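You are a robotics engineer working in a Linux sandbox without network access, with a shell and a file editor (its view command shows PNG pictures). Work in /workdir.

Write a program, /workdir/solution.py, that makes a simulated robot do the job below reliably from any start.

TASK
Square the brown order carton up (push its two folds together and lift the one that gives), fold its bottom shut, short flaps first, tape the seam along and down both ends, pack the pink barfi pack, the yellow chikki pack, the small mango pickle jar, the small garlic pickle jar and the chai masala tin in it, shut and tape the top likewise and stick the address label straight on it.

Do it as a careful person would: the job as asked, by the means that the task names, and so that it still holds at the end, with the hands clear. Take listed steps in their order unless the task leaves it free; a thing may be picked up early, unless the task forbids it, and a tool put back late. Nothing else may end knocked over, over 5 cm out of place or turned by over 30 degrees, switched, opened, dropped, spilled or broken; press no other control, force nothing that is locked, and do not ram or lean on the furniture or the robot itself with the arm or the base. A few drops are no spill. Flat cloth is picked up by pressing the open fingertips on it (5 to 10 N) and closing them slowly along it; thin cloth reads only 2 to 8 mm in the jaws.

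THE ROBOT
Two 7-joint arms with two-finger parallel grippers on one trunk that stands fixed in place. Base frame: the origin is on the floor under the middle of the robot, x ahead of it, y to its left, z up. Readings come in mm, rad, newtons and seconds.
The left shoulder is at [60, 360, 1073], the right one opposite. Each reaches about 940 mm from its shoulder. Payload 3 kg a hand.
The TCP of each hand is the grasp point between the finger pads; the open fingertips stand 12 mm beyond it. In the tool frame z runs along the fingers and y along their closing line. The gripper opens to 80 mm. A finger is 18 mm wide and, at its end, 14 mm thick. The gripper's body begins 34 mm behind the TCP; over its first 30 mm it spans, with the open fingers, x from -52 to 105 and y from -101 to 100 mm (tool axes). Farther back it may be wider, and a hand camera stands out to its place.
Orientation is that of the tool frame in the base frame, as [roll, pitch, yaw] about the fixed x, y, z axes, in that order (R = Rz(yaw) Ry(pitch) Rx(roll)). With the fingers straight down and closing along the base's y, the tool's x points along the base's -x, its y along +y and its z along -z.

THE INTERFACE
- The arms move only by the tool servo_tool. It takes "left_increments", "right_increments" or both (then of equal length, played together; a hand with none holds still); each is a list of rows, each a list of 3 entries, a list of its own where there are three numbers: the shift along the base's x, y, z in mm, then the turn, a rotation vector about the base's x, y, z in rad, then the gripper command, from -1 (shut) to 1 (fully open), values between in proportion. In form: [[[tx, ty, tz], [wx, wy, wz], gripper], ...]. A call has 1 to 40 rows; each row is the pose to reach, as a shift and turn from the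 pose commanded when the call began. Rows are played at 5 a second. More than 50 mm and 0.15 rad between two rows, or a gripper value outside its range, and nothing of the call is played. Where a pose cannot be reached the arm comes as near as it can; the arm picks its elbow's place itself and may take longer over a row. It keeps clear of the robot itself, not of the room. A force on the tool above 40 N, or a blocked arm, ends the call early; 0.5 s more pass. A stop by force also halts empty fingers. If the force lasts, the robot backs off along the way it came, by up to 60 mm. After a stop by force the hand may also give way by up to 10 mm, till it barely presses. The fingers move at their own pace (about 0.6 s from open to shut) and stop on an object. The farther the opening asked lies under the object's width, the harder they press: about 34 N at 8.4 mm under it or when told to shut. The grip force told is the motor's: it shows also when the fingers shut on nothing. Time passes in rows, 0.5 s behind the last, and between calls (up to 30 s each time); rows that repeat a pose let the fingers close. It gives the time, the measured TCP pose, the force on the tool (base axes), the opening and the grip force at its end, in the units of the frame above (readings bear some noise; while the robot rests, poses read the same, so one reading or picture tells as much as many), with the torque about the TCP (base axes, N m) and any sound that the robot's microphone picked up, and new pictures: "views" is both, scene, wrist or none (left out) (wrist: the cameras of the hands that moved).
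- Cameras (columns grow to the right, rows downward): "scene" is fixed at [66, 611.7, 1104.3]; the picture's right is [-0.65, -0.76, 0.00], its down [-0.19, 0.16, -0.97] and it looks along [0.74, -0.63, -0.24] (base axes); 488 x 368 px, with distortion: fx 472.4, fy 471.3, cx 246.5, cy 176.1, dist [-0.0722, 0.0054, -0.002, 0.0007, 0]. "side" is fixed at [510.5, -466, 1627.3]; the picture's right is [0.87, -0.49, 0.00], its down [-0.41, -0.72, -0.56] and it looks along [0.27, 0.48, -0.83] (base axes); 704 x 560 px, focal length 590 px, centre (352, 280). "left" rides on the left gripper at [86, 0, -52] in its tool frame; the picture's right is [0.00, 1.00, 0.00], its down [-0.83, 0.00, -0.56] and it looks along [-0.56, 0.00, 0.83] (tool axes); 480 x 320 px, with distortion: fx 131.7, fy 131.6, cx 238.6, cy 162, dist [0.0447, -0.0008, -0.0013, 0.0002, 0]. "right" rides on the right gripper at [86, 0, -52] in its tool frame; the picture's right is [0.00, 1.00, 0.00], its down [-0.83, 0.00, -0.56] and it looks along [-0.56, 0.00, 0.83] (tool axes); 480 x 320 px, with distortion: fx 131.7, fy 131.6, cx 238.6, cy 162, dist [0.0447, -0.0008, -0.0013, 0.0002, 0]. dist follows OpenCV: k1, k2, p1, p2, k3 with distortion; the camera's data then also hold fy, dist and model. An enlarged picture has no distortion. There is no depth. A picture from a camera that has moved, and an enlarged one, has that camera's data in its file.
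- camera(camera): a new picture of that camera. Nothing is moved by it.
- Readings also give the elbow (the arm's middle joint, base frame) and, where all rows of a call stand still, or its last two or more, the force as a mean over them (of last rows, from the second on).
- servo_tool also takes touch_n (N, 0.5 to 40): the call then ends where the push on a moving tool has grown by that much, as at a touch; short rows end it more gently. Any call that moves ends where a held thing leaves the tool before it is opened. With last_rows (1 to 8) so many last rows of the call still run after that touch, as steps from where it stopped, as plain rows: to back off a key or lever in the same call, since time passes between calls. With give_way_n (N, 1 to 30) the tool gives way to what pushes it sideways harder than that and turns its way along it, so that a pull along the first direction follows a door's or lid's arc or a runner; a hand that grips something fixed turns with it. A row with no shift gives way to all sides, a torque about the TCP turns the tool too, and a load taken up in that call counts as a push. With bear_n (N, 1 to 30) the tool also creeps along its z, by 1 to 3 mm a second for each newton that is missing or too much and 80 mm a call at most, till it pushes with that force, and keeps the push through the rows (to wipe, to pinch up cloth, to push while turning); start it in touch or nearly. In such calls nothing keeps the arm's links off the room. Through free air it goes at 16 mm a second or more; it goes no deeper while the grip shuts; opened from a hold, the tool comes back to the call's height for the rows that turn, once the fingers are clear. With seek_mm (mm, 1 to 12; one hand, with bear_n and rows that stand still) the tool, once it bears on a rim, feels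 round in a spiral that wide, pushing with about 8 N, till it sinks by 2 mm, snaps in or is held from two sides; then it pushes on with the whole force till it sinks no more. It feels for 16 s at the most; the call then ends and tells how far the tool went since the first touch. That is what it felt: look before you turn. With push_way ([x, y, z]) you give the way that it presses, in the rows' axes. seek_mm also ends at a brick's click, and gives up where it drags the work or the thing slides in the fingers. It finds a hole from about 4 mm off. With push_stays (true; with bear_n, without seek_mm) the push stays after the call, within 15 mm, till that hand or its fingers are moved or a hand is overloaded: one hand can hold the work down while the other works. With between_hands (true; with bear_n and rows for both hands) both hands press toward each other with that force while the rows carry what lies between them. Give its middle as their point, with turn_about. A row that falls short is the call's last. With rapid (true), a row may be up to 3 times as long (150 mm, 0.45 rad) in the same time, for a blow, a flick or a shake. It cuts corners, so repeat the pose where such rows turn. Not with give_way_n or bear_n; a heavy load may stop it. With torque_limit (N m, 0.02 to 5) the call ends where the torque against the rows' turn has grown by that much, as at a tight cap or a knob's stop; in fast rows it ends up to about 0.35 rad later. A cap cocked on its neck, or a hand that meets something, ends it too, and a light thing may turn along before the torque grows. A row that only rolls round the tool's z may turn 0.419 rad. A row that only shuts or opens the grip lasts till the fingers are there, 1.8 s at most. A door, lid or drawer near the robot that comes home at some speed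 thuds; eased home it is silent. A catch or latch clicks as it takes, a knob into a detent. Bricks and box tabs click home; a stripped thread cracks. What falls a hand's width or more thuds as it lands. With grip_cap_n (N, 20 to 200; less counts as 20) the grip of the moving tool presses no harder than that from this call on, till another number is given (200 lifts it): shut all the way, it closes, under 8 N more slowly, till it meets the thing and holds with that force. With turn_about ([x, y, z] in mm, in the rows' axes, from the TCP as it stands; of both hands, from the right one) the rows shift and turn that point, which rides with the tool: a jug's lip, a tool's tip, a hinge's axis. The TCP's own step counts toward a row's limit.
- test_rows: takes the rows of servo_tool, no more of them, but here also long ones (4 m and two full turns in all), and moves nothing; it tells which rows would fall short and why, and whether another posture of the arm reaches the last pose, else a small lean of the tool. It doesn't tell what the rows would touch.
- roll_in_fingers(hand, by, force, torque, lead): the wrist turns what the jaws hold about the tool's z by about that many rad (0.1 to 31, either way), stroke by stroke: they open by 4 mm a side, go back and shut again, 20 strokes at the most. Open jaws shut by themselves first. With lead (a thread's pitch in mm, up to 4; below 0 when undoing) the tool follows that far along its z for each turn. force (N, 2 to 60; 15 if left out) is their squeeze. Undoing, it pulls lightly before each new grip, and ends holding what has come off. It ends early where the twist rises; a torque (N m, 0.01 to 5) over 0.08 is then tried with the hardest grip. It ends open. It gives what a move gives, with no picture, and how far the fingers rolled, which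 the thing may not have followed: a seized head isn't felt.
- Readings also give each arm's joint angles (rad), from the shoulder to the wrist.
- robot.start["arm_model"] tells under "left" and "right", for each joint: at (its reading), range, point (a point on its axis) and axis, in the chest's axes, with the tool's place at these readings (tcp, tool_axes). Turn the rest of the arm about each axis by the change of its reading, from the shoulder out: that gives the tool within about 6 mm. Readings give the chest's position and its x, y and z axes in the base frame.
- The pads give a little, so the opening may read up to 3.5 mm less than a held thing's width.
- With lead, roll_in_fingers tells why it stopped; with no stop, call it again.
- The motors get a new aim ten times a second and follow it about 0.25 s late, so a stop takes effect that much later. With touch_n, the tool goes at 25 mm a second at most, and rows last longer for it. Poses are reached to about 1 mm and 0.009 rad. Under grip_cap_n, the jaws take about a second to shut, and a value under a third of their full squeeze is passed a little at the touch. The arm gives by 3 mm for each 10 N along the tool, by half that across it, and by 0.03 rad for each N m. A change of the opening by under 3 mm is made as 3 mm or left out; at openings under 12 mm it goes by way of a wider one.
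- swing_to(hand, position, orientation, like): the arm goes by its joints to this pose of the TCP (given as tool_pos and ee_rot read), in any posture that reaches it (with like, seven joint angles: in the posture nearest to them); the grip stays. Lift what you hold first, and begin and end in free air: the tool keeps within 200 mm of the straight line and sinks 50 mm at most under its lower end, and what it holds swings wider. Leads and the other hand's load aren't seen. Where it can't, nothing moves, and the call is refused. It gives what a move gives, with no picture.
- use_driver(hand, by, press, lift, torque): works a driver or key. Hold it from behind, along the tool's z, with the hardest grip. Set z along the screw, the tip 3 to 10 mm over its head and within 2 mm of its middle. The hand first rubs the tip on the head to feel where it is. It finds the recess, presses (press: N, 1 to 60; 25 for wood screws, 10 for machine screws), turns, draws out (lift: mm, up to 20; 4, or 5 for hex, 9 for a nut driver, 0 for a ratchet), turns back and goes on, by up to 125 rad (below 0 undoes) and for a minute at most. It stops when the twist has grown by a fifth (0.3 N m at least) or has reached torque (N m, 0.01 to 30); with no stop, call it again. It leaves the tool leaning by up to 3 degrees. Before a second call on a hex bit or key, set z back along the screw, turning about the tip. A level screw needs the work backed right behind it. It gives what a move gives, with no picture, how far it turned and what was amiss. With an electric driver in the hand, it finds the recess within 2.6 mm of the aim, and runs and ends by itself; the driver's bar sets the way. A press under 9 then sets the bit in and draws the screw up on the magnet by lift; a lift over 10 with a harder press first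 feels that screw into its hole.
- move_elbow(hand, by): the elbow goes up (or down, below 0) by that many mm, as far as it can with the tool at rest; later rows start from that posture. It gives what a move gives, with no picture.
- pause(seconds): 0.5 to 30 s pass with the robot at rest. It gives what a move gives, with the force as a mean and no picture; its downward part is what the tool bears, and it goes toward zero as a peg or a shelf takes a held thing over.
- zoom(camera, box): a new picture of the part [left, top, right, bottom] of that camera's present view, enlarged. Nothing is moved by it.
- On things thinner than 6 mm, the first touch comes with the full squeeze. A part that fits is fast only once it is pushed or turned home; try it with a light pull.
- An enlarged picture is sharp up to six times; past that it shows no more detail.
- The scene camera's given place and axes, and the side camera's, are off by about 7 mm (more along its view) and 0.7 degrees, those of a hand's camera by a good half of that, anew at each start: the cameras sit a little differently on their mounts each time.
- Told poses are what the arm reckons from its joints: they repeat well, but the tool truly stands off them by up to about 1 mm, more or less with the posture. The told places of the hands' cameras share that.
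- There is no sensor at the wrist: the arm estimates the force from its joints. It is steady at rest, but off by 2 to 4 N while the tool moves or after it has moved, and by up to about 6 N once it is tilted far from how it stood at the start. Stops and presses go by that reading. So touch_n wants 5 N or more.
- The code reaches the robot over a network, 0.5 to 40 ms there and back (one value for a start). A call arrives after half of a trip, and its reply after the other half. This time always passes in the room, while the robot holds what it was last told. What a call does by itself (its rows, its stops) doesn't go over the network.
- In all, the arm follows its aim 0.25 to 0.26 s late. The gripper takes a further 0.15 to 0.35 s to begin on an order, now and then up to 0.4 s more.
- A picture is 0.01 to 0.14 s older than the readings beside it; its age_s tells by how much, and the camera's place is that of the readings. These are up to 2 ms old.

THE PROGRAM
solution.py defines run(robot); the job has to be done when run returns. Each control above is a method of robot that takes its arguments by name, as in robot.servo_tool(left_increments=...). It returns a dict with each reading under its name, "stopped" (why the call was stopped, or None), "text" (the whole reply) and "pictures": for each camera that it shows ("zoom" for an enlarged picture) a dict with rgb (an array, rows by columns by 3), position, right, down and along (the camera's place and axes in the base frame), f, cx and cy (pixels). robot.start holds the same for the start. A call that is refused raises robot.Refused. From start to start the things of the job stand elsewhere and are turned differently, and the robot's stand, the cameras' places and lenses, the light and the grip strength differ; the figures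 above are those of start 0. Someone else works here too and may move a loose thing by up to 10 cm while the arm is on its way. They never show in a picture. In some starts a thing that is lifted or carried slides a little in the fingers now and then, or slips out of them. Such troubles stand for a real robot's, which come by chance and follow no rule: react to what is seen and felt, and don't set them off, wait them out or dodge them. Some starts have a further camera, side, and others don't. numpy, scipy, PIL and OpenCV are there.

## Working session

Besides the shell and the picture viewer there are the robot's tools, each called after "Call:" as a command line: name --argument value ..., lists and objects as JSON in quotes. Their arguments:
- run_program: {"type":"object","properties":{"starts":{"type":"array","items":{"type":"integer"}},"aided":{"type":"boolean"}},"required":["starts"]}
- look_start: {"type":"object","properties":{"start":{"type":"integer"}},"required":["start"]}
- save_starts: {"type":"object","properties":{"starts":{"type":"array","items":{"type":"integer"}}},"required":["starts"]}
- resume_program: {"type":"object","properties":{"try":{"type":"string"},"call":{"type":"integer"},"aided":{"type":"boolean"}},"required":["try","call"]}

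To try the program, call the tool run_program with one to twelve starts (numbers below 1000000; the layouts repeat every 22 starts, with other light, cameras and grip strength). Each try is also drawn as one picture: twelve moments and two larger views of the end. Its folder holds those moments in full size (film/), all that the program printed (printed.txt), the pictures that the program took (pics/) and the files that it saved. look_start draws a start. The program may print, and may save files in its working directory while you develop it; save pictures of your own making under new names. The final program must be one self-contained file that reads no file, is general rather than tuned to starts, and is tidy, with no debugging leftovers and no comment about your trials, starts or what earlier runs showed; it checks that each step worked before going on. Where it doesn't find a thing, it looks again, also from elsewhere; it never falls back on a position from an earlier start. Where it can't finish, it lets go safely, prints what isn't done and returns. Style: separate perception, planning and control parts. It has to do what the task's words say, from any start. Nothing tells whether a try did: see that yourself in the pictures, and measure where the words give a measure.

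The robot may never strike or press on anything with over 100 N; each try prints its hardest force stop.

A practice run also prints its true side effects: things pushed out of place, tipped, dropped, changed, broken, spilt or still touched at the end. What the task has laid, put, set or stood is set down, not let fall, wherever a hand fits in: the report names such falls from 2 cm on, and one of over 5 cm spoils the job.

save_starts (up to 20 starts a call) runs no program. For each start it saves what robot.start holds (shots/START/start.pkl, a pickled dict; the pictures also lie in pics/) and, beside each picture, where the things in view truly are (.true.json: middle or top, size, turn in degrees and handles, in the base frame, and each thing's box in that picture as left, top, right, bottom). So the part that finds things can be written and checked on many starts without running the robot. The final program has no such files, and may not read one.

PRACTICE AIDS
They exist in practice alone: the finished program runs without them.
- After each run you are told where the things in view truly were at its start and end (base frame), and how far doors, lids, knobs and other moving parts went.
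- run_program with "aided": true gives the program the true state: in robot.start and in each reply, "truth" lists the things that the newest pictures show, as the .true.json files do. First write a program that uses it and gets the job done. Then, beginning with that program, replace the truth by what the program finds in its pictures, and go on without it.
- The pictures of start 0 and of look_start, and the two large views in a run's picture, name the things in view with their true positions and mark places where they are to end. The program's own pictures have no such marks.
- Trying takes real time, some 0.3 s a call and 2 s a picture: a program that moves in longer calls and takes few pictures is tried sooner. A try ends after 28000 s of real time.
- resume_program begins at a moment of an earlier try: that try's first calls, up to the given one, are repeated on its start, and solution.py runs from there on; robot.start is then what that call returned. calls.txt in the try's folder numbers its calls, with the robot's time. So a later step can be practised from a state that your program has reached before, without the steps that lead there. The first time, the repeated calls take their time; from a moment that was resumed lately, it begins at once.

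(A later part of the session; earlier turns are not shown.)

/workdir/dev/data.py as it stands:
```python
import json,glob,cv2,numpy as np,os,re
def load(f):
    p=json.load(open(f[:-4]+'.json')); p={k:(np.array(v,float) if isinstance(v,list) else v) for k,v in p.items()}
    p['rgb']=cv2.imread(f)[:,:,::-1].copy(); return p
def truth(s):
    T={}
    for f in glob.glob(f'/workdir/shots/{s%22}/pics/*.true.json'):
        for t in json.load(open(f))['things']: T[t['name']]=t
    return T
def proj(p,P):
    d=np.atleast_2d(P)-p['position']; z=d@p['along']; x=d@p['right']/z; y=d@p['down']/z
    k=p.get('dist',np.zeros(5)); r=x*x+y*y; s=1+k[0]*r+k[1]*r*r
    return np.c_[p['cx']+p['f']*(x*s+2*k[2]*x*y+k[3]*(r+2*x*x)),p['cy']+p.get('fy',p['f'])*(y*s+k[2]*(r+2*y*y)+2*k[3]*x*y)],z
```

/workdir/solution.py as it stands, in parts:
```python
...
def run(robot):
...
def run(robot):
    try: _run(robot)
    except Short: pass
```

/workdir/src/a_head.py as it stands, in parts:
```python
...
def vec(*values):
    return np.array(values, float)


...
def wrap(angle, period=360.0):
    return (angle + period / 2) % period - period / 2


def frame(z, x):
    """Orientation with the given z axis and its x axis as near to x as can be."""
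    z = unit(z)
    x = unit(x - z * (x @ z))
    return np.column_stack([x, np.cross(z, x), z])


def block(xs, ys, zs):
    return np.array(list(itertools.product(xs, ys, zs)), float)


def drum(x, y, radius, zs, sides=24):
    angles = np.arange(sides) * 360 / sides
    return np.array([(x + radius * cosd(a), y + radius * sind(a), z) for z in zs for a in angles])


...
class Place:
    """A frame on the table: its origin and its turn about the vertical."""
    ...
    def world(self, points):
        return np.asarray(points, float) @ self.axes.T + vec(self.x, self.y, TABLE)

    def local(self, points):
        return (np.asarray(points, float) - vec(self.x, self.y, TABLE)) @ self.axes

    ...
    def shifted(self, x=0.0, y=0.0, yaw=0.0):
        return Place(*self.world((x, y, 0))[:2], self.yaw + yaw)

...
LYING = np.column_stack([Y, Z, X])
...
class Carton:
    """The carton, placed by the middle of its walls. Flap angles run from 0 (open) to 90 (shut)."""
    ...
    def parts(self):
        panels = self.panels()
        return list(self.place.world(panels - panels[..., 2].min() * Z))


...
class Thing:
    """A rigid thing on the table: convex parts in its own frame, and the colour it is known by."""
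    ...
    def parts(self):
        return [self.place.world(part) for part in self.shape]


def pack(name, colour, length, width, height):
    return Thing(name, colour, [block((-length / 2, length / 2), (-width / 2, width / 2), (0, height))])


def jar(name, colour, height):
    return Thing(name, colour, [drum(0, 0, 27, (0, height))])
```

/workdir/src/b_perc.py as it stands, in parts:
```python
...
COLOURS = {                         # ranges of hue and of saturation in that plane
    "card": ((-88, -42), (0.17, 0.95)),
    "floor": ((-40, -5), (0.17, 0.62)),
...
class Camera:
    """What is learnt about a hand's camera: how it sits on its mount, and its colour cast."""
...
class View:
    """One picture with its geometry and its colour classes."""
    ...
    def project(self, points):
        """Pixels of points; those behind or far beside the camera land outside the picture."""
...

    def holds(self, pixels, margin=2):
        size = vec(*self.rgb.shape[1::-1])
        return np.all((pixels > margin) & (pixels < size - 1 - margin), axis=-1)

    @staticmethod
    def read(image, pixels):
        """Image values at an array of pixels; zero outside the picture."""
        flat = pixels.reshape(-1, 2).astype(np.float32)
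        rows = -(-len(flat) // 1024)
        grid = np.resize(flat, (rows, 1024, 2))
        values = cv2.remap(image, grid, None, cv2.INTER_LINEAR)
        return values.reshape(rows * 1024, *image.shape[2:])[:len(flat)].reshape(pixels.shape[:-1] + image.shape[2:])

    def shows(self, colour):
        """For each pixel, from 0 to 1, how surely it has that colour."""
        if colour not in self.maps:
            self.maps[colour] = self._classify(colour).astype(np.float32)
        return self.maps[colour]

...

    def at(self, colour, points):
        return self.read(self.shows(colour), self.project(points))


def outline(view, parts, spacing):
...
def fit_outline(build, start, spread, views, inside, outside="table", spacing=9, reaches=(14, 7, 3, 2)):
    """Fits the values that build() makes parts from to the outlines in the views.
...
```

View /tmp/a.png

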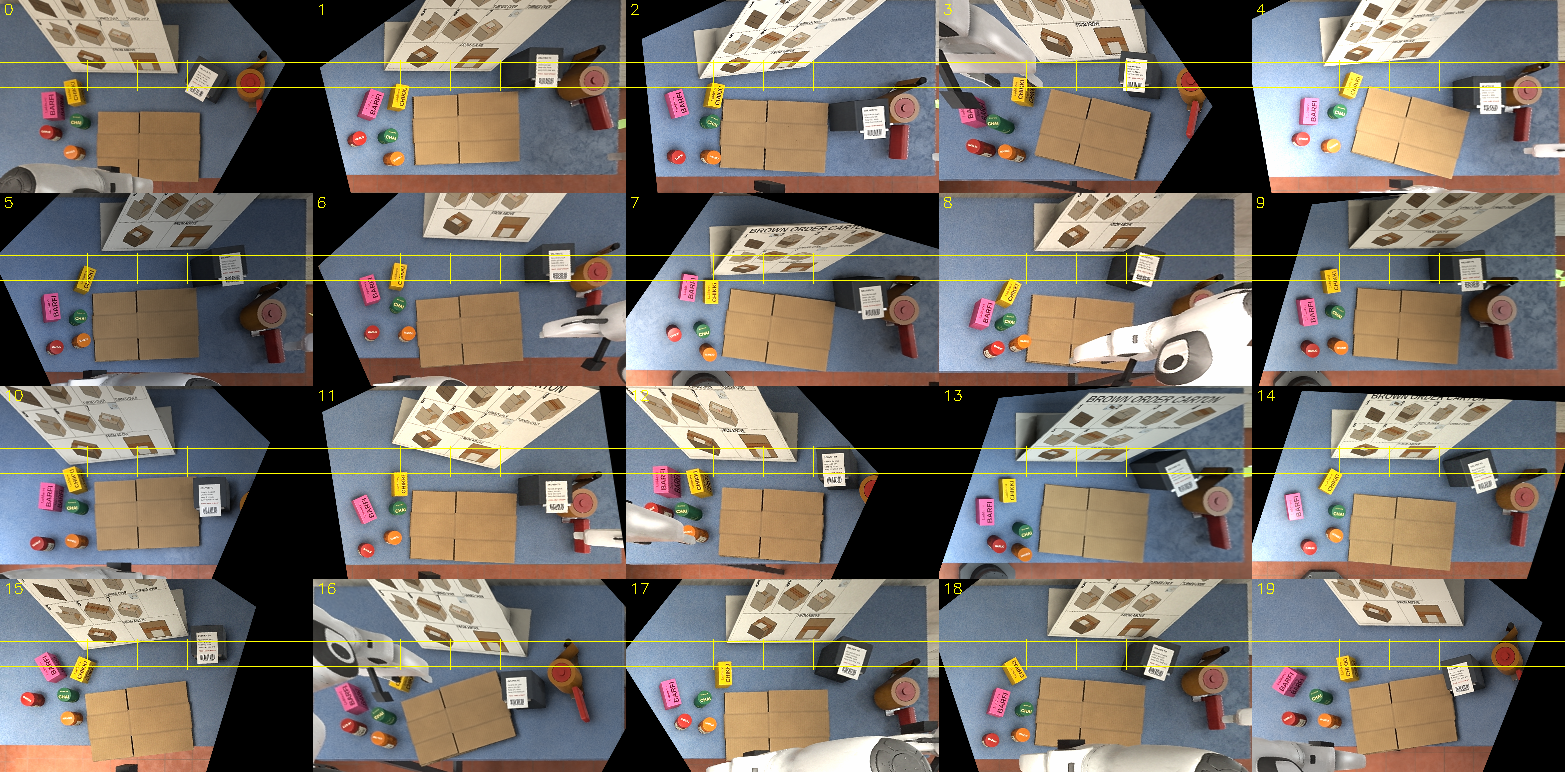

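```bash
cd /workdir; python3 - <<'P'
s=open('runs/040_start0/solution.py').read(); i=s.rfind('def run(robot):',0,s.rfind('_run=run')); print(s[i:s.rfind('_run=run')])
P
ls runs | grep -v start0 | head; for r in $(ls -d runs/*_start1 | tail -1) $(ls -d runs/0[0-5]*_start5 | tail -1); do cut -c1-230 $r/printed.txt | head -14; done; cut -c1-200 runs/044_start0/printed.txt runs/043_start0/printed.txt
```

```text
def run(robot):
    b=Bot(robot); b.sync('left')
    c=V(681,-59.5,923.5); C=rot(Z,-1); R=C@DOWN
    for h,s,top,wait in(('left',1,112,0),('right',-1,118,30)):
        b.go(**{h:[(c+C@V(27,s*121.7,150),R,-1),(c+C@V(27,s*121.7,106),)]},step=20,quiet=True)
        b.go(**{h:(c+C@V(27,s*121.7,90),)},step=2,touch_n=6); L=b.pos(h)[2]-12-c[2]; print('L',L)
        def tip(ph):
            t=np.radians(ph); pre=np.interp(ph,[0,30,70],[2.5,2.5,0]); r=86-pre
            y=120-r*np.sin(t)+3.5*np.cos(t)-1.75+np.interp(ph,[60,90],[0,6]); z=r*np.cos(t)+3.5*np.sin(t)
            if ph>90: y=42-14*0; z=3.5/np.sin(t)+(120-y-14)/np.tan(t)
            return (c+C@V(27,s*y,z+12),R,-1)
        for W in([0,5,10,20],[30,40,50,60],[70,80,90],[100,top]):
            b.go(**{h:[tip(w) for w in W]},step=6,hold=2); show(b,c,400)
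            if b.last['stopped']: break
        if wait: robot.pause(seconds=wait); b.n+=1
        p=b.cmd[h][0]
        b.go(**{h:[(p+V(0,0,130),),(p+V(0,s*150,160),)]},step=20,quiet=True); show(b,c,400)


034_start1
034_start5
062_start13
062_start16
062_start2
062_start5
062_start9
#3 t=9 l [717.2 159.9 754.1] e[ 2.2 14.5  0.1] a0.8 F[-3.2 26.1  2.1] w48.1 r [ 730.1 -266.9  754.1] e[  1.2 -14.8   0.1] a0.7 F[  0.6 -24.1   0.9] w48.1  
#4 t=14 l [714.3 163.1 753.6] e[-0.2  1.6 -0.4] a0.2 F[-0.1  3.7 -0.6] w48.1 r [ 727.9 -225.2  866.5] e[-0.  -1.1 -0.9] a0.2 F[ 0.9 -2.4  0.6] w48.1  
#5 t=19 l [649.7  70.1 753.5] e[-0.3  0.5 -0.5] a0.3 F[1.5 3.4 0.3] w48.1 r [ 650.1 -316.3  866.7] e[ 0.1 -0.  -0.7] a0.4 F[0.6 0.3 1.1] w48.1  
#6 t=22 l [649.8  88.4 759.3] e[-0.2  0.8  0.7] a0.5 F[-0.2  1.7 -0.4] w48.1 r [ 650.  -225.8  915.3] e[0.  0.1 1.3] a0.3 F[ 0.5 -2.6  3.6] w48.1  
   T: C[650.0, -59.0, 742.0] yaw-90.0 tilt0 in[606.0, -59.0, 828.0] yaw-90.0 lwa=78 rwa=78 bwa=102
#10 t=29 r [ 651.  -192.3  867.3] e[1.  0.1 9.5] a0.4 F[-1.3 -2.5  3. ] w48.1 stopped in row 7 (right hand): the force on the tool changed by as much as was asked; the  
   T: C[651.0, -58.0, 742.0] yaw-90.0 tilt0 in[606.0, -58.0, 829.0] yaw-90.0 rwa=90 lwa=90 bwa=90
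#13 t=34 l [650.3  -9.  925.1] e[0.3 1.  0.1] a0.6 F[ 1.1 -0.4 -0.9] w48.1  
#15 t=40 l [649.9 102.8 884.6] e[-0.1  1.3  0.3] a0.6 F[-0.4 -0.6 -0.8] w48.1  
   T: C[649.0, 41.0, 742.0] yaw-90.0 tilt0 in[604.0, 41.0, 828.0] yaw-90.0 lwa=31 rwa=31 bwa=149
#18 t=74 l [650.   -8.7 944.1] e[0.  1.3 0.1] a0.6 F[ 0.   0.4 -1. ] w48.1  
   T: C[649.0, 41.0, 742.0] yaw-90.0 tilt0 in[604.0, 41.0, 828.0] yaw-90.0 bwa=149 lwa=31 rwa=31
#21 t=83 l [653.9 193.9 879.9] e[ 4.9  3.5 19.4] a3.4 F[ 5.1 -2.1 -0.1] w40.0 r [ 647.7 -108.6  867. ] e[-1.3 -0.2  6.5] a0.5 F[ 6.4 -1.4  0.9] w40.0 stopped in row 5 (left hand): the force on the tool passed its limit at 57 N (th
#22 t=85 l [654.4 183.4 878.9] e[ 5.4 11.  18.4] a5.2 F[ 4.2 -2.3 -1.9] w40.0 r [647.9 -95.2 863. ] e[-1.1 -4.8  2.5] a0.5 F[ 4.8 -0.4  1.4] w40.0 stopped in row 9 (left hand): the force on the tool passed its limit at 49 N (the r
#3 t=8 l [717.1 190.3 753.5] e[ 1.  15.  -0.5] a0.9 F[-2.8 25.5  2.8] w47.9 r [ 739.1 -237.8  753.5] e[  2.2 -15.9  -0.5] a0.8 F[  0.5 -28.4   0.7] w47.9  
#4 t=13 l [715.1 192.6 753.3] e[-0.1  1.2 -0.7] a0.3 F[-1.   3.5 -2.1] w47.9 r [ 735.6 -195.6  867.2] e[ 0.2 -1.7 -0.2] a0.2 F[ 0.3 -4.5 -0.5] w47.9  
#5 t=18 l [650.   70.2 753.8] e[ 0.   0.6 -0.2] a0.4 F[-2.1  2.6  0.7] w48.2 r [ 649.9 -316.8  867.7] e[-0.1 -0.5  0.3] a0.2 F[ 0.1 -3.1  0.6] w47.9  
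#6 t=22 l [650.1  88.4 758.6] e[0.1 0.8 0. ] a0.5 F[-2.5  4.2  1.4] w47.9 r [ 650.  -226.5  915.7] e[ 0.  -0.6  1.7] a0.3 F[-0.5 -5.8  3.4] w47.9  
   T: C[650.0, -62.0, 742.0] yaw-90.0 tilt0 in[606.0, -62.0, 828.0] yaw-90.0 lwa=79 rwa=79 bwa=101
#10 t=28 r [ 650.8 -193.4  867.3] e[ 0.8 -1.   9.5] a0.6 F[ 0.3 -4.8  3.1] w47.9 stopped in row 7 (right hand): the force on the tool changed by as much as was asked; the  
   T: C[651.0, -59.0, 742.0] yaw-90.0 tilt0 in[606.0, -59.0, 828.0] yaw-90.0 rwa=90 lwa=90 bwa=90
#13 t=34 l [651.   -8.5 930.2] e[1.  1.5 5.2] a0.5 F[-2.5  1.   9.3] w47.5  
#15 t=39 l [650.6 103.2 884.3] e[0.6 1.7 0. ] a0.6 F[-1.6  0.8  2.9] w47.9  
   T: C[652.0, -64.0, 742.0] yaw-89.0 tilt0 in[607.0, -64.0, 828.0] yaw-89.0 bwa=47 lwa=133 rwa=133
#18 t=74 l [650.1  -8.4 943.6] e[ 0.1  1.6 -0.4] a0.6 F[-2.5  0.3 -0.5] w47.9  
   T: C[651.0, -70.0, 742.0] yaw-90.0 tilt0 in[606.0, -71.0, 828.0] yaw-90.0 bwa=90 lwa=90 rwa=90
#22 t=83 l [652.5  69.7 859.9] e[ 1.5  8.3 -0.6] a0.7 F[-2.8 15.   2.8] w39.9 r [ 651.  -207.6  858.9] e[ 0.  -6.2 -1.6] a0.5 F[ -1.9 -12.6   2.1] w39.6  
#23 t=86 l [699.3  70.  928.4] e[ 2.1  8.6 -1.6] a0.7 F[-3.7 12.5 -0.1] w40.3 r [ 696.8 -207.5  928.1] e[-0.4 -6.1 -1.9] a0.7 F[ -0.5 -11.2   0.5] w39.9  
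   T: C[636.0, -150.0, 876.0] yaw-22.0 tilt90 in[669.0, -70.0, 921.0] yaw-22.0 bbof=44 rbof=89 lbof=85 rwa=88 bwa=92 lwa=88
#125 t=305 r [676.6 -83.8 946. ] e[-0.4  1.6  1.6] a0.1 F[-0.2  0.   0.8] w79.8  
   T: C[634.0, -156.0, 876.0] yaw-22.0 tilt90 in[666.0, -76.0, 921.0] yaw-22.0 fbof=88 bbof=38 rbof=90 lbof=90 bwa=90 rwa=90 lwa=90 ftof=6
   T: C[636.0, -150.0, 876.0] yaw-22.0 tilt90 in[669.0, -70.0, 921.0] yaw-22.0 bbof=38 fbof=43 bwa=90 rbof=87 lbof=86 rwa=90 lwa=90
#131 t=318 r [ 810.7 -485.2  766.8] e[-1.1 -0.1 -0.2] a0.3 F[ 0.3 -1.1 -2.3] w21.9  
#134 t=328 l [617.6 -47.2 945.3] e[ 0.5 -0.4  6.3] a0.1 F[-0.1  0.7 11.5] w79.1  
   T: C[636.0, -150.0, 876.0] yaw-22.0 tilt90 in[669.0, -70.0, 921.0] yaw-22.0 lbof=89 bbof=85 fbof=85 lwa=90 bwa=90 rbof=90
#106 t=276 r [ 675.  -121.   939.5] e[-0.7 -0.1  0.5] a0.3 F[ 0.7 -1.3  0.8] w79.6  
   T: C[646.0, -148.0, 876.0] yaw-22.0 tilt90 in[679.0, -68.0, 921.0] yaw-22.0 rbof=88 lbof=88 rwa=88 bwa=92 lwa=88
#109 t=281 l [ 724.6   16.3 1024.4] e[-0.9  0.3  4.6] a0.4 F[1.6 0.4 5. ] w80.0  
   T: C[646.0, -148.0, 876.0] yaw-22.0 tilt90 in[678.0, -68.0, 921.0] yaw-22.0 rbof=88 lbof=88 rwa=88 bwa=92 lwa=88
#111 t=283 l [ 717.4   -2.4 1022.4] e[-0.7  2.   4.5] a0.5 F[0.9 3.8 6.7] w80.0  
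   T: C[646.0, -149.0, 876.0] yaw-22.0 tilt90 in[679.0, -69.0, 921.0] yaw-22.0 bbof=13 rbof=88 lbof=88 rwa=88 bwa=92 lwa=88
#113 t=285 l [ 705.9  -35.5 1005.7] e[-0.8  0.1  2.7] a0.4 F[-0.8  2.7  4. ] w80.0  
   T: C[646.0, -149.0, 876.0] yaw-22.0 tilt90 in[679.0, -69.0, 921.0] yaw-22.0 bbof=39 rbof=89 lbof=88 rwa=88 bwa=92 lwa=88
#115 t=288 l [698.9 -53.9 983.9] e[-0.7  1.2  1.9] a0.4 F[0.3 3.1 1.7] w80.0  
   T: C[646.0, -150.0, 876.0] yaw-22.0 tilt90 in[679.0, -70.0, 921.0] yaw-22.0 bbof=59 rbof=89 lbof=89 bwa=92 rwa=88 lwa=88
#117 t=290 r [ 674.7 -120.9 1056.3] e[-1.  -0.  -0.2] a0.2 F[-1.3  0.2 -2.7] w79.8  
   T: C[646.0, -150.0, 876.0] yaw-22.0 tilt90 in[679.0, -70.0, 921.0] yaw-22.0 bbof=59 rbof=89 lbof=87 bwa=92 rwa=88 lwa=88
#119 t=293 l [694.7 -67.2 944.3] e[-0.2  0.9  4.5] a0.3 F[1.3 2.2 4.2] w80.0  
   T: C[646.0, -152.0, 876.0] yaw-22.0 tilt90 in[679.0, -72.0, 921.0] yaw-22.0 bbof=90 rbof=90 lbof=90 bwa=92 rwa=88 lwa=88
```

```bash
cd /workdir; for r in 054 056 057 058; do echo == $r; cut -c1-150 runs/${r}_start0/printed.txt | head -24; done
```

```text
== 054
== 056
#136 t=330 l [617.3 -47.8 941. ] e[ 0.2 -1.   2. ] a0.3 F[-7.   4.5 26.2] w78.7  
(140, -55, 70) [137.5  -0.3 -54.6] F [ 0.2 -0.2 -6.2] Ty 0.24 w 21.9 
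(130, -55, 70) [135.3  -0.5 -57.2] F [ 5.9  0.3 -6. ] Ty -0.75 w 22.1 
(124, -55, 70) [129.9  -0.9 -57.3] F [ 6.8 -0.4 -5.8] Ty -0.87 w 22.3 
(124, -40, 70) [129.3  -1.3 -42.4] F [ 5.4 -1.  -6. ] Ty -0.75 w 22.5 heard: rip
(124, -25, 70) [129.1  -1.2 -27.7] F [ 6.3  0.5 -6.4] Ty -0.66 w 22.5 heard: rip
(124, -10, 70) [129.1  -1.  -12.2] F [ 5.9  0.6 -6.3] Ty -0.65 w 22.5 heard: rip
(116, 14, 85) [114.1  -0.9  14.5] F [ 0.6 -0.1 -5.7] Ty 0.22 w 21.9 
(116, 9, 85) [113.3  -0.6  12.4] F [0.1 0.1 0.8] Ty 0.44 w 21.9 heard: rip
(116, 7.5, 85) [112.9  -0.4  12.4] F [0.4 0.5 2.8] Ty 0.52 w 21.9 
(35, 7.5, 85) [32.2 -0.4 12.1] F [ 1.9 -1.8  3.6] Ty 0.49 w 21.9 heard: rip, rip
(-115, 5, 120) [-111.9    1.2    9.7] F [-0.1 -1.4  3.9] Ty -0.39 w 22.3 heard: rip, rip, rip, rip
#154 t=382 l [741.2 -54.7 946.8] e[ 1.  -1.8 -1.7] a0.8 F[-0.8 -0.8 -1.7] w80.0 stopped in row 4 (left hand): the arm was blocked; the commanded pose 
(-134, -8, 160) [-133.    -0.9   -3.3] F [ 0.6 -0.2 -6.1] Ty 0.47 w 21.9 
(-128, -10, 160) [-126.8   -0.8   -4.2] F [ 0.  -0.1 -6.5] Ty 0.52 w 21.9 
(-128, -30, 160) [-126.4   -0.4  -24. ] F [ 0.8 -0.2 -5.1] Ty 0.45 w 21.9 
(-128, -50, 160) [-126.5   -0.4  -44.3] F [-1.2 -0.7 -4.4] Ty 0.57 w 21.9 
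(-128, -75, 160) [-127.    -0.7  -69.1] F [-0.5 -0.5 -5.9] Ty 0.64 w 21.9 
     [678.0, -75.0, 921.0] [('bac', 90.2), ('rig', 90.0), ('fro', 90.3), ('lef', 90.0)] [0.43, 0.52, 0.12] [-0.7  0.4 -2.1]
(-130, -75, 145) [-127.1    0.5  -69.8] F [-0.1 -1.7 -6. ] Ty 0.48 w 21.9 
(-130, -75, 140) [-127.2    0.7  -70.5] F [-0.9 -1.5 -6.9] Ty 0.47 w 21.9 
(-130, -75, 135) [-126.4   -0.4  -70.4] F [-0.2 -1.2 -6.7] Ty 0.44 w 21.9 
(-130, -75, 130) [-126.3   -0.9  -70.8] F [-1.6 -1.1 -5. ] Ty 0.42 w 21.9 
(-190, -20, 160) [-188.4   -0.5  -14.5] F [ 1.9 -1.2 -4.7] Ty 0.40 w 21.9 
== 057
#151 t=374 l [719.1 -25.8 943.6] e[ 0.3 -0.7 -3.4] a0.6 F[-7.   3.2 25.5] w80.0  
[0.274, 0.833, 0.251, 1.211, 0.278, 1.098, -1.632] [331.1, 263.1, 1226.9]
(-135, -12, 160) [-137.1   -1.2  -13.3] F [-1.  -1.3 -4.9] Ty 0.40 w 21.9 
(-131, -12, 160) [-136.1   -0.1  -15.6] F [-5.8 -1.2 -5.6] Ty 0.89 w 21.9 heard: rip
(-128, -12, 160) [-134.9    0.9  -16.3] F [-7.9 -2.3 -5.6] Ty 1.02 w 22.1 
(-128, -30, 160) [-134.2    0.9  -34.8] F [-7.3 -2.  -5.9] Ty 1.14 w 22.1 heard: rip
(-128, -55, 160) [-134.1    0.3  -59.1] F [-5.1 -1.5 -5.8] Ty 0.99 w 22.1 heard: rip
(-128, -78, 160) [-134.2   -0.1  -82.4] F [-4.8 -1.3 -5.9] Ty 0.96 w 22.1 
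     [670.0, -70.0, 921.0] [('bac', 90.3), ('rig', 90.0), ('fro', 90.2), ('lef', 90.0)] [0.61, 0.79, 0.23] [-0.2  0.1 23.9]
(-128, -78, 145) [-132.1    0.4  -80.7] F [-2.6 -0.1 -5.5] Ty 0.88 w 22.3 
(-128, -78, 140) [-131.8    0.1  -80. ] F [-4.4 -0.7 -4.5] Ty 0.88 w 22.3 
(-128, -78, 135) [-134.3    1.4  -78.9] F [-9.2 -0.2 -3.9] Ty 0.96 w 22.3 
(-128, -78, 130) [-139.     2.6  -77.8] F [-18.2  -0.8   1.6] Ty 1.15 w 22.3 
(-190, -20, 160) [-191.3    0.3  -20.6] F [ 2.  -0.6 -5.7] Ty 0.47 w 22.3 
     [673.0, -70.0, 921.0] [('bac', 90.3), ('rig', 90.0), ('fro', 90.2), ('lef', 90.0)] [0.42, 0.34, 0.19] [ 3.1 -0.5 24.5]
== 058
(-125, -60, 160) [-132.2    0.7  -65.2] F [-7.4 -0.8 -5.1] Ty 1.17 w 22.3 
     [670.0, -70.0, 921.0] [('bac', 90.3), ('fro', 90.2), ('lef', 90.0)] [0.63, 1.01, 0.2] [ 0.1 -0.1 23.6]
(-128, -60, 145) [-130.6    0.2  -61.4] F [-1.4 -1.  -5.9] Ty 0.67 w 22.3 
(-128, -60, 135) [-129.5   -1.   -59.9] F [-2.5 -0.5 -4.8] Ty 0.67 w 22.3 
(np.float64(-128.0804473714225), -60, 130) [-131.     0.9  -59.8] F [-4.3 -0.5 -4.6] Ty 0.75 w 22.3 heard: snap
(-190, -40, 160) [-191.6   -1.1  -40.8] F [ 0.6 -0.4 -5.6] Ty 0.48 w 22.3 
     [671.0, -70.0, 921.0] [('bac', 90.3), ('fro', 90.2), ('lef', 90.0)] [0.38, 0.36, 0.14] [-0.3  0.2 24. ]
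```

```bash
cd /workdir/src; python3 - <<'P'
s=open('a_head.py').read()
s+='''

def job_things():
    """The goods in the order of packing, the tape gun (about its grip point) and the label."""
    goods = [jar("mango pickle jar", "orange", 43), jar("chai masala tin", "green", 42),
             pack("barfi pack", "pink", 100, 55, 36), pack("chikki pack", "yellow", 90, 50, 30),
             jar("garlic pickle jar", "red", 43)]
    gun = Thing("tape gun", "red", [block((-105, 26), (-11, 11), (18, 40)), drum(84, 27, 54, (5, 53)),
                                    drum(190, -33, 12, (2, 56), 12)])
    label = Thing("address label", "white", [block((-57, 57), (-38, 38), (74.8, 75))])
    return goods, gun, label


def feeder_under(label):
    return Thing("label feeder", "dark", [block((-33, 85), (-60, 60), (0, 75))], label.place)
'''
open('a_head.py','w').write(s)
s=open('b_perc.py').read()
s=s.replace('''    def holds(self, pixels, margin=2):
        size = vec(*self.rgb.shape[1::-1])
        return np.all((pixels > margin) & (pixels < size - 1 - margin), axis=-1)
''','''    def holds(self, pixels, margin=2):
        """Whether pixels lie in the picture and above the hand's own fingers."""
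        height, width = self.light.shape
        end = vec(width, min(height, self.centre[1] + 0.33 * self.focal[1]))
        return np.all((pixels > margin) & (pixels < end - 1 - margin), axis=-1)
''').replace('''    def at(self, colour, points):
        return self.read(self.shows(colour), self.project(points))

''','')
s=s.replace('"card": ((-88, -42), (0.17, 0.95))','"card": ((-88, -42), (0.17, 1.3))')
open('b_perc.py','w').write(s)
P
cat > c_find.py <<'E'


def evidence(views, colour, points):
    """How well points show a colour, as the mean over the views that hold them."""
    total, count = 0.0, 0.0
    for view in views:
        pixels = view.project(points)
        held = view.holds(pixels)
        total, count = total + held * view.read(view.shows(colour), pixels), count + held
    return total / np.maximum(count, 1)


def search(views, marks, around, spans, step, turn):
    """The place near a given one where the marks, (colour, points, weight) each, are seen best."""
    for steps in ((step, step, turn), (step / 3, step / 3, turn / 3)):
        xs, ys, yaws = (np.arange(-int(span / s), int(span / s) + 1) * s for span, s in zip(spans, steps))
        shifts = block(xs, ys, [0])
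        scores = np.array([sum(weight * evidence(views, colour, around.shifted(yaw=yaw).world(points) + shifts[:, None]).mean(axis=1)
                               for colour, points, weight in marks) for yaw in yaws])
        scores -= 1e-4 * (np.linalg.norm(shifts, axis=1) + np.abs(yaws)[:, None])
        i, j = np.unravel_index(np.argmax(scores), scores.shape)
        around = Place(*(around.xy + shifts[j, :2]), around.yaw + yaws[i])
        spans = (step, step, min(turn, spans[2]))
    return around, scores[i, j]


def border(half_x, half_y, height, count=4):
    """Points along a level rectangle."""
    along = np.linspace(-1, 1, count)
    return np.unique(np.vstack([block(along, (-1, 1), [1]), block((-1, 1), along, [1])]), axis=0) * (half_x, half_y, height)


def marks_of(thing):
    """Where a thing shows its colour from above, and where beside it that colour ends."""
    top = np.vstack(thing.shape)[:, 2].max()
    if len(thing.shape) > 1:
        return [("red", block(np.linspace(-100, 15, 7), [0], [40]), 0.4), ("red", drum(84, 27, 28, [53], 8), 0.3),
                ("orange", drum(84, 27, 46, [53], 8), 0.3), ("red", block((-90, -50), (-32, 32), [40]), -0.5)]
    if thing.is_round:
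        return [(thing.colour, np.vstack([drum(0, 0, r, [top], 8) for r in (13, 22)]), 1.0),
                (thing.colour, drum(0, 0, 42, [top], 12), -1.0)]
    x, y = thing.size[:2] / 2
    return [(thing.colour, border(x - 5, y - 5, top, 5), 1.0), (thing.colour, border(x + 12, y + 12, top, 5), -0.8)]


def find_thing(views, thing, around, spans):
    """The place of a thing within the spans (x, y, yaw) about a place, or None."""
    spans = (*spans[:2], 0 if thing.is_round and len(thing.shape) == 1 else spans[2])
    place, score = search(views, marks_of(thing), around, spans, 12, 12)
    if score < 0.3:
        return None
    colours = ("white", "not white") if thing.colour == "white" else ("not table", "table")
    values, errors, matched = fit_outline(lambda v: replace(thing, place=Place(*v)).parts(),
                                          (place.x, place.y, place.yaw), (8, 8, 6 if spans[2] else 0.1),
                                          views, *colours, spacing=5, reaches=(8, 4, 2))
    return Place(*values) if matched > 0.35 and errors[:2].max() < 2 else None


def carton_marks(carton):
    """Points spread over the carton's panels, in its place's frame."""
    corners = carton.place.local(np.array(carton.parts())).reshape(-1, 2, 2, 2, 3).mean(axis=2)
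    shares = np.array([(1 - s, s) for s in (0.06, 0.5, 0.94)])
    points = np.einsum("ia,jb,pabk->pijk", shares, shares, corners).reshape(-1, 3)
    return [("card", points, 1.0), ("table", points, -0.5)]


def calibrate(views, cameras):
    """Finds the flat carton in views of both hands, and with it how their cameras sit."""
    flat = Carton(Place(700, -40, 0), LYING, skew=2)
    place, score = search(views, carton_marks(flat), flat.place, (160, 160, 30), 20, 6)

    def build(values):
        for camera, mount in zip(cameras, values[3:].reshape(-1, 6)):
            camera.mount = mount
        return replace(flat, place=Place(*values[:3])).parts()

    values, _, matched = fit_outline(build, np.r_[place.x, place.y, place.yaw, np.zeros(12)],
                                     [30, 30, 8] + [3, 3, 3, 0.4, 0.4, 0.4] * 2, views, "card",
                                     reaches=(20, 12, 6, 3, 2))
    return replace(flat, place=Place(*values[:3])) if score > 0.6 and matched > 0.55 else None


def cover(views, carton):
    """Area of card less area of anything else, in pixels, that the carton would hide in the views."""
    total = 0.0
    for view in views:
        mask = np.zeros(view.light.shape, np.uint8)
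        for pixels in view.project(np.array(carton.parts())):
            if pixels.min() > -5e3:
                cv2.fillConvexPoly(mask, cv2.convexHull((pixels * 8).astype(np.int32)), 1, shift=3)
        rows = int(view.centre[1] + 0.33 * view.focal[1])
        total += (2 * view.shows("card")[:rows] - 1)[mask[:rows] > 0].sum()
    return total


def find_carton(views, expected, loose_flaps=False, loose_walls=False):
    """The carton as it is, starting from how it is expected; None where it doesn't look like that."""
    place, score = search(views, carton_marks(expected), expected.place, (130, 130, 18), 16, 6)
    carton = replace(expected, place=place)
    spread = [10, 10, 5, 6 if loose_walls else 0.3] + [10 if loose_flaps else 1] * 4

    def build(values):
        return replace(expected, place=Place(*values[:3]), skew=values[3], upper=values[4:])

    def refine(start, reaches):
        values, errors, matched = fit_outline(
            lambda v: build(v).parts(), np.r_[start.place.xy, start.place.yaw, start.skew, start.upper],
            spread, views, "card", "not card", reaches=reaches)
        return build(values), errors, matched

    carton, errors, matched = refine(carton, (16, 8, 4))
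    if loose_flaps:
        for side in range(4):
            def with_angle(angle):
                return replace(carton, upper=np.where(np.arange(4) == side, angle, carton.upper))
            angles = np.r_[carton.upper[side], np.arange(-40, 91, 5)]
            carton = with_angle(max(angles, key=lambda a: cover(views, with_angle(a)) - 0.5 * abs(a - angles[0])))
    carton, errors, matched = refine(carton, (5, 3, 2))
    return carton if score > 0.5 and matched > 0.45 and errors[:3].max() < 1.5 else None
E
cd ../dev; cat > q5.py <<'E'
from pv import *
for s in(2,5,9,16):
    T=truth(s); cams=[Camera(),Camera()]; t0=time.time()
    fs=sorted(f for f in glob.glob(f'/workdir/runs/062_start{s}/pics/*.png') if '000' not in f and 'zoom' not in f)
    views=[View(load(f),cams['right' in f]) for f in fs]
    c=calibrate(views,cams); t=T['brown order carton']; print(s,c.place.shifted(0,85).xy-t['centre'][:2],c.place.yaw-t['yaw']-90,time.time()-t0)
    goods,gun,label=job_things()
    for g in goods:
        t=[v for n,v in T.items() if g.name in n and 'goal' not in n][0]; t0=time.time()
        for vs in([views[i] for i in(0,2,4)],[views[2]],[views[0]]):
            p=find_thing(vs,g,Place(760,280,0),(230,190,84))
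            print('  ',g.name[:5],p and (p.xy-t['centre'][:2]),p and round(wrap(p.yaw-t['yaw'],180),1),end='')
        print(' %.1f'%(time.time()-t0))
    p=find_thing([views[7],views[9]],gun,Place(740,-470,0),(180,180,40)); print('  gun',p and (p.shifted(49,17.5)),time.time()-t0)
    p=find_thing([views[5],views[9]],label,Place(850,-280,0),(180,180,45)); t=T['address label']; print('  label',p and (p.xy-t['centre'][:2],p.yaw-t['yaw']-90))
E
python3 q5.py
```

```text
2 [-0.76  0.97] 0.17095209955688517 2.0682570934295654
   mango [-0.93 -0.26] -74.0   mango [-2.96 -5.06] -74.0   mango [ 3.89 -0.93] -74.0 0.1
   chai  [ 0.71 -0.24] -65.0   chai  [-0.12 -0.52] -65.0   chai  [2.63 0.18] -65.0 0.1
   barfi [-0.03  0.48] -0.5   barfi [0.35 0.  ] -0.3   barfi [-0.38  1.11] 0.1 0.4
   chikk [-0.05  0.76] 0.3   chikk [ 0.83 -2.62] -0.4   chikk None None 0.4
   garli [-1.51 -0.22] 58.0   garli [-2.09 -0.39] 58.0   garli [4.37 5.26] 58.0 0.1
  gun Place(x=np.float64(768.3343313260244), y=np.float64(-463.4425848677162), yaw=np.float64(-3.113937299514542)) 0.22342634201049805
  label (array([0.32, 0.85]), np.float64(0.40957450657722916))
5 [-1.22 -0.47] -0.19937917915024173 1.8256478309631348
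   mango [-0.43  0.04] 73.0   mango [-2.09 -3.92] 73.0   mango [ 6.85 -1.41] 73.0 0.1
   chai  [-0.38 -0.12] -87.0   chai  [-1.19 -1.99] -87.0   chai  [0.26 0.23] -87.0 0.1
   barfi [-0.57 -0.96] -0.1   barfi [ 0.08 -1.17] -0.1   barfi [-1.18 -0.6 ] 0.2 0.4
   chikk [-1.99 -1.43] -0.5   chikk [-2.24 -0.91] -1.9   chikk [-0.54  1.21] 1.6 0.4
   garli [-1.55 -0.09] 88.0   garli [-2.23 -0.44] 88.0   garli [4.94 3.83] 88.0 0.1
  gun Place(x=np.float64(726.2143447736796), y=np.float64(-470.4442513392203), yaw=np.float64(9.59053020641989)) 0.2211155891418457
  label (array([-1.92, -0.62]), np.float64(-0.14802701446274114))
9 [-0.94  0.01] -0.40573875118909086 1.695066213607788
   mango [-0.66 -0.95] -90.0   mango [-1.91 -6.59] 90.0   mango [-0.78  0.27] -90.0 0.1
   chai  [ 1.93 -1.12] -57.0   chai  [1.19 0.87] -57.0   chai  [ 2.68 -2.31] -57.0 0.1
   barfi [ 0.38 -0.86] -0.8   barfi [ 0.69 -1.4 ] -0.3   barfi [ 0.08 -0.21] -0.3 0.4
   chikk [-0.44 -1.81] 0.4   chikk [-0.24 -2.64] -3.1   chikk [ 6.17 -1.63] -1.7 0.4
   garli [ 0.23 -1.26] 87.0   garli [ 0.26 -1.45] 87.0   garli [8.48 2.35] 87.0 0.1
  gun Place(x=np.float64(754.4409046033508), y=np.float64(-378.3433148483258), yaw=np.float64(5.922881518061912)) 0.21407675743103027
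  label (array([-1.57, -1.1 ]), np.float64(-0.5399683037310865))
16 [-0.79 -0.8 ] -0.04316042091043926 1.6971688270568848
   mango [-0.28 -0.5 ] -79.0   mango [-2.17 -3.89] -79.0   mango [ 2.98 -1.63] -79.0 0.1
   chai  [-0.21  0.17] 53.0   chai  [ 0.81 -7.7 ] 53.0   chai  [ 1.61 -2.15] 53.0 0.1
   barfi [-0.37 -0.7 ] -0.1   barfi [-0.05 -0.39] -0.1   barfi [-0.47 -1.33] -0.4 0.3
   chikk [-0.19 -2.23] -0.3   chikk [ 0.25 -2.07] -2.6   chikk [-0.41 -1.57] -0.4 0.3
   garli [-0.71 -1.5 ] 59.0   garli [-0.85 -1.38] 59.0   garli [6.13 2.93] 59.0 0.1
  gun Place(x=np.float64(820.6466666753386), y=np.float64(-484.8603057374408), yaw=np.float64(16.704558717882385)) 0.17200446128845215
  label (array([-0.63, -0.64]), np.float64(0.13950942552757795))
```

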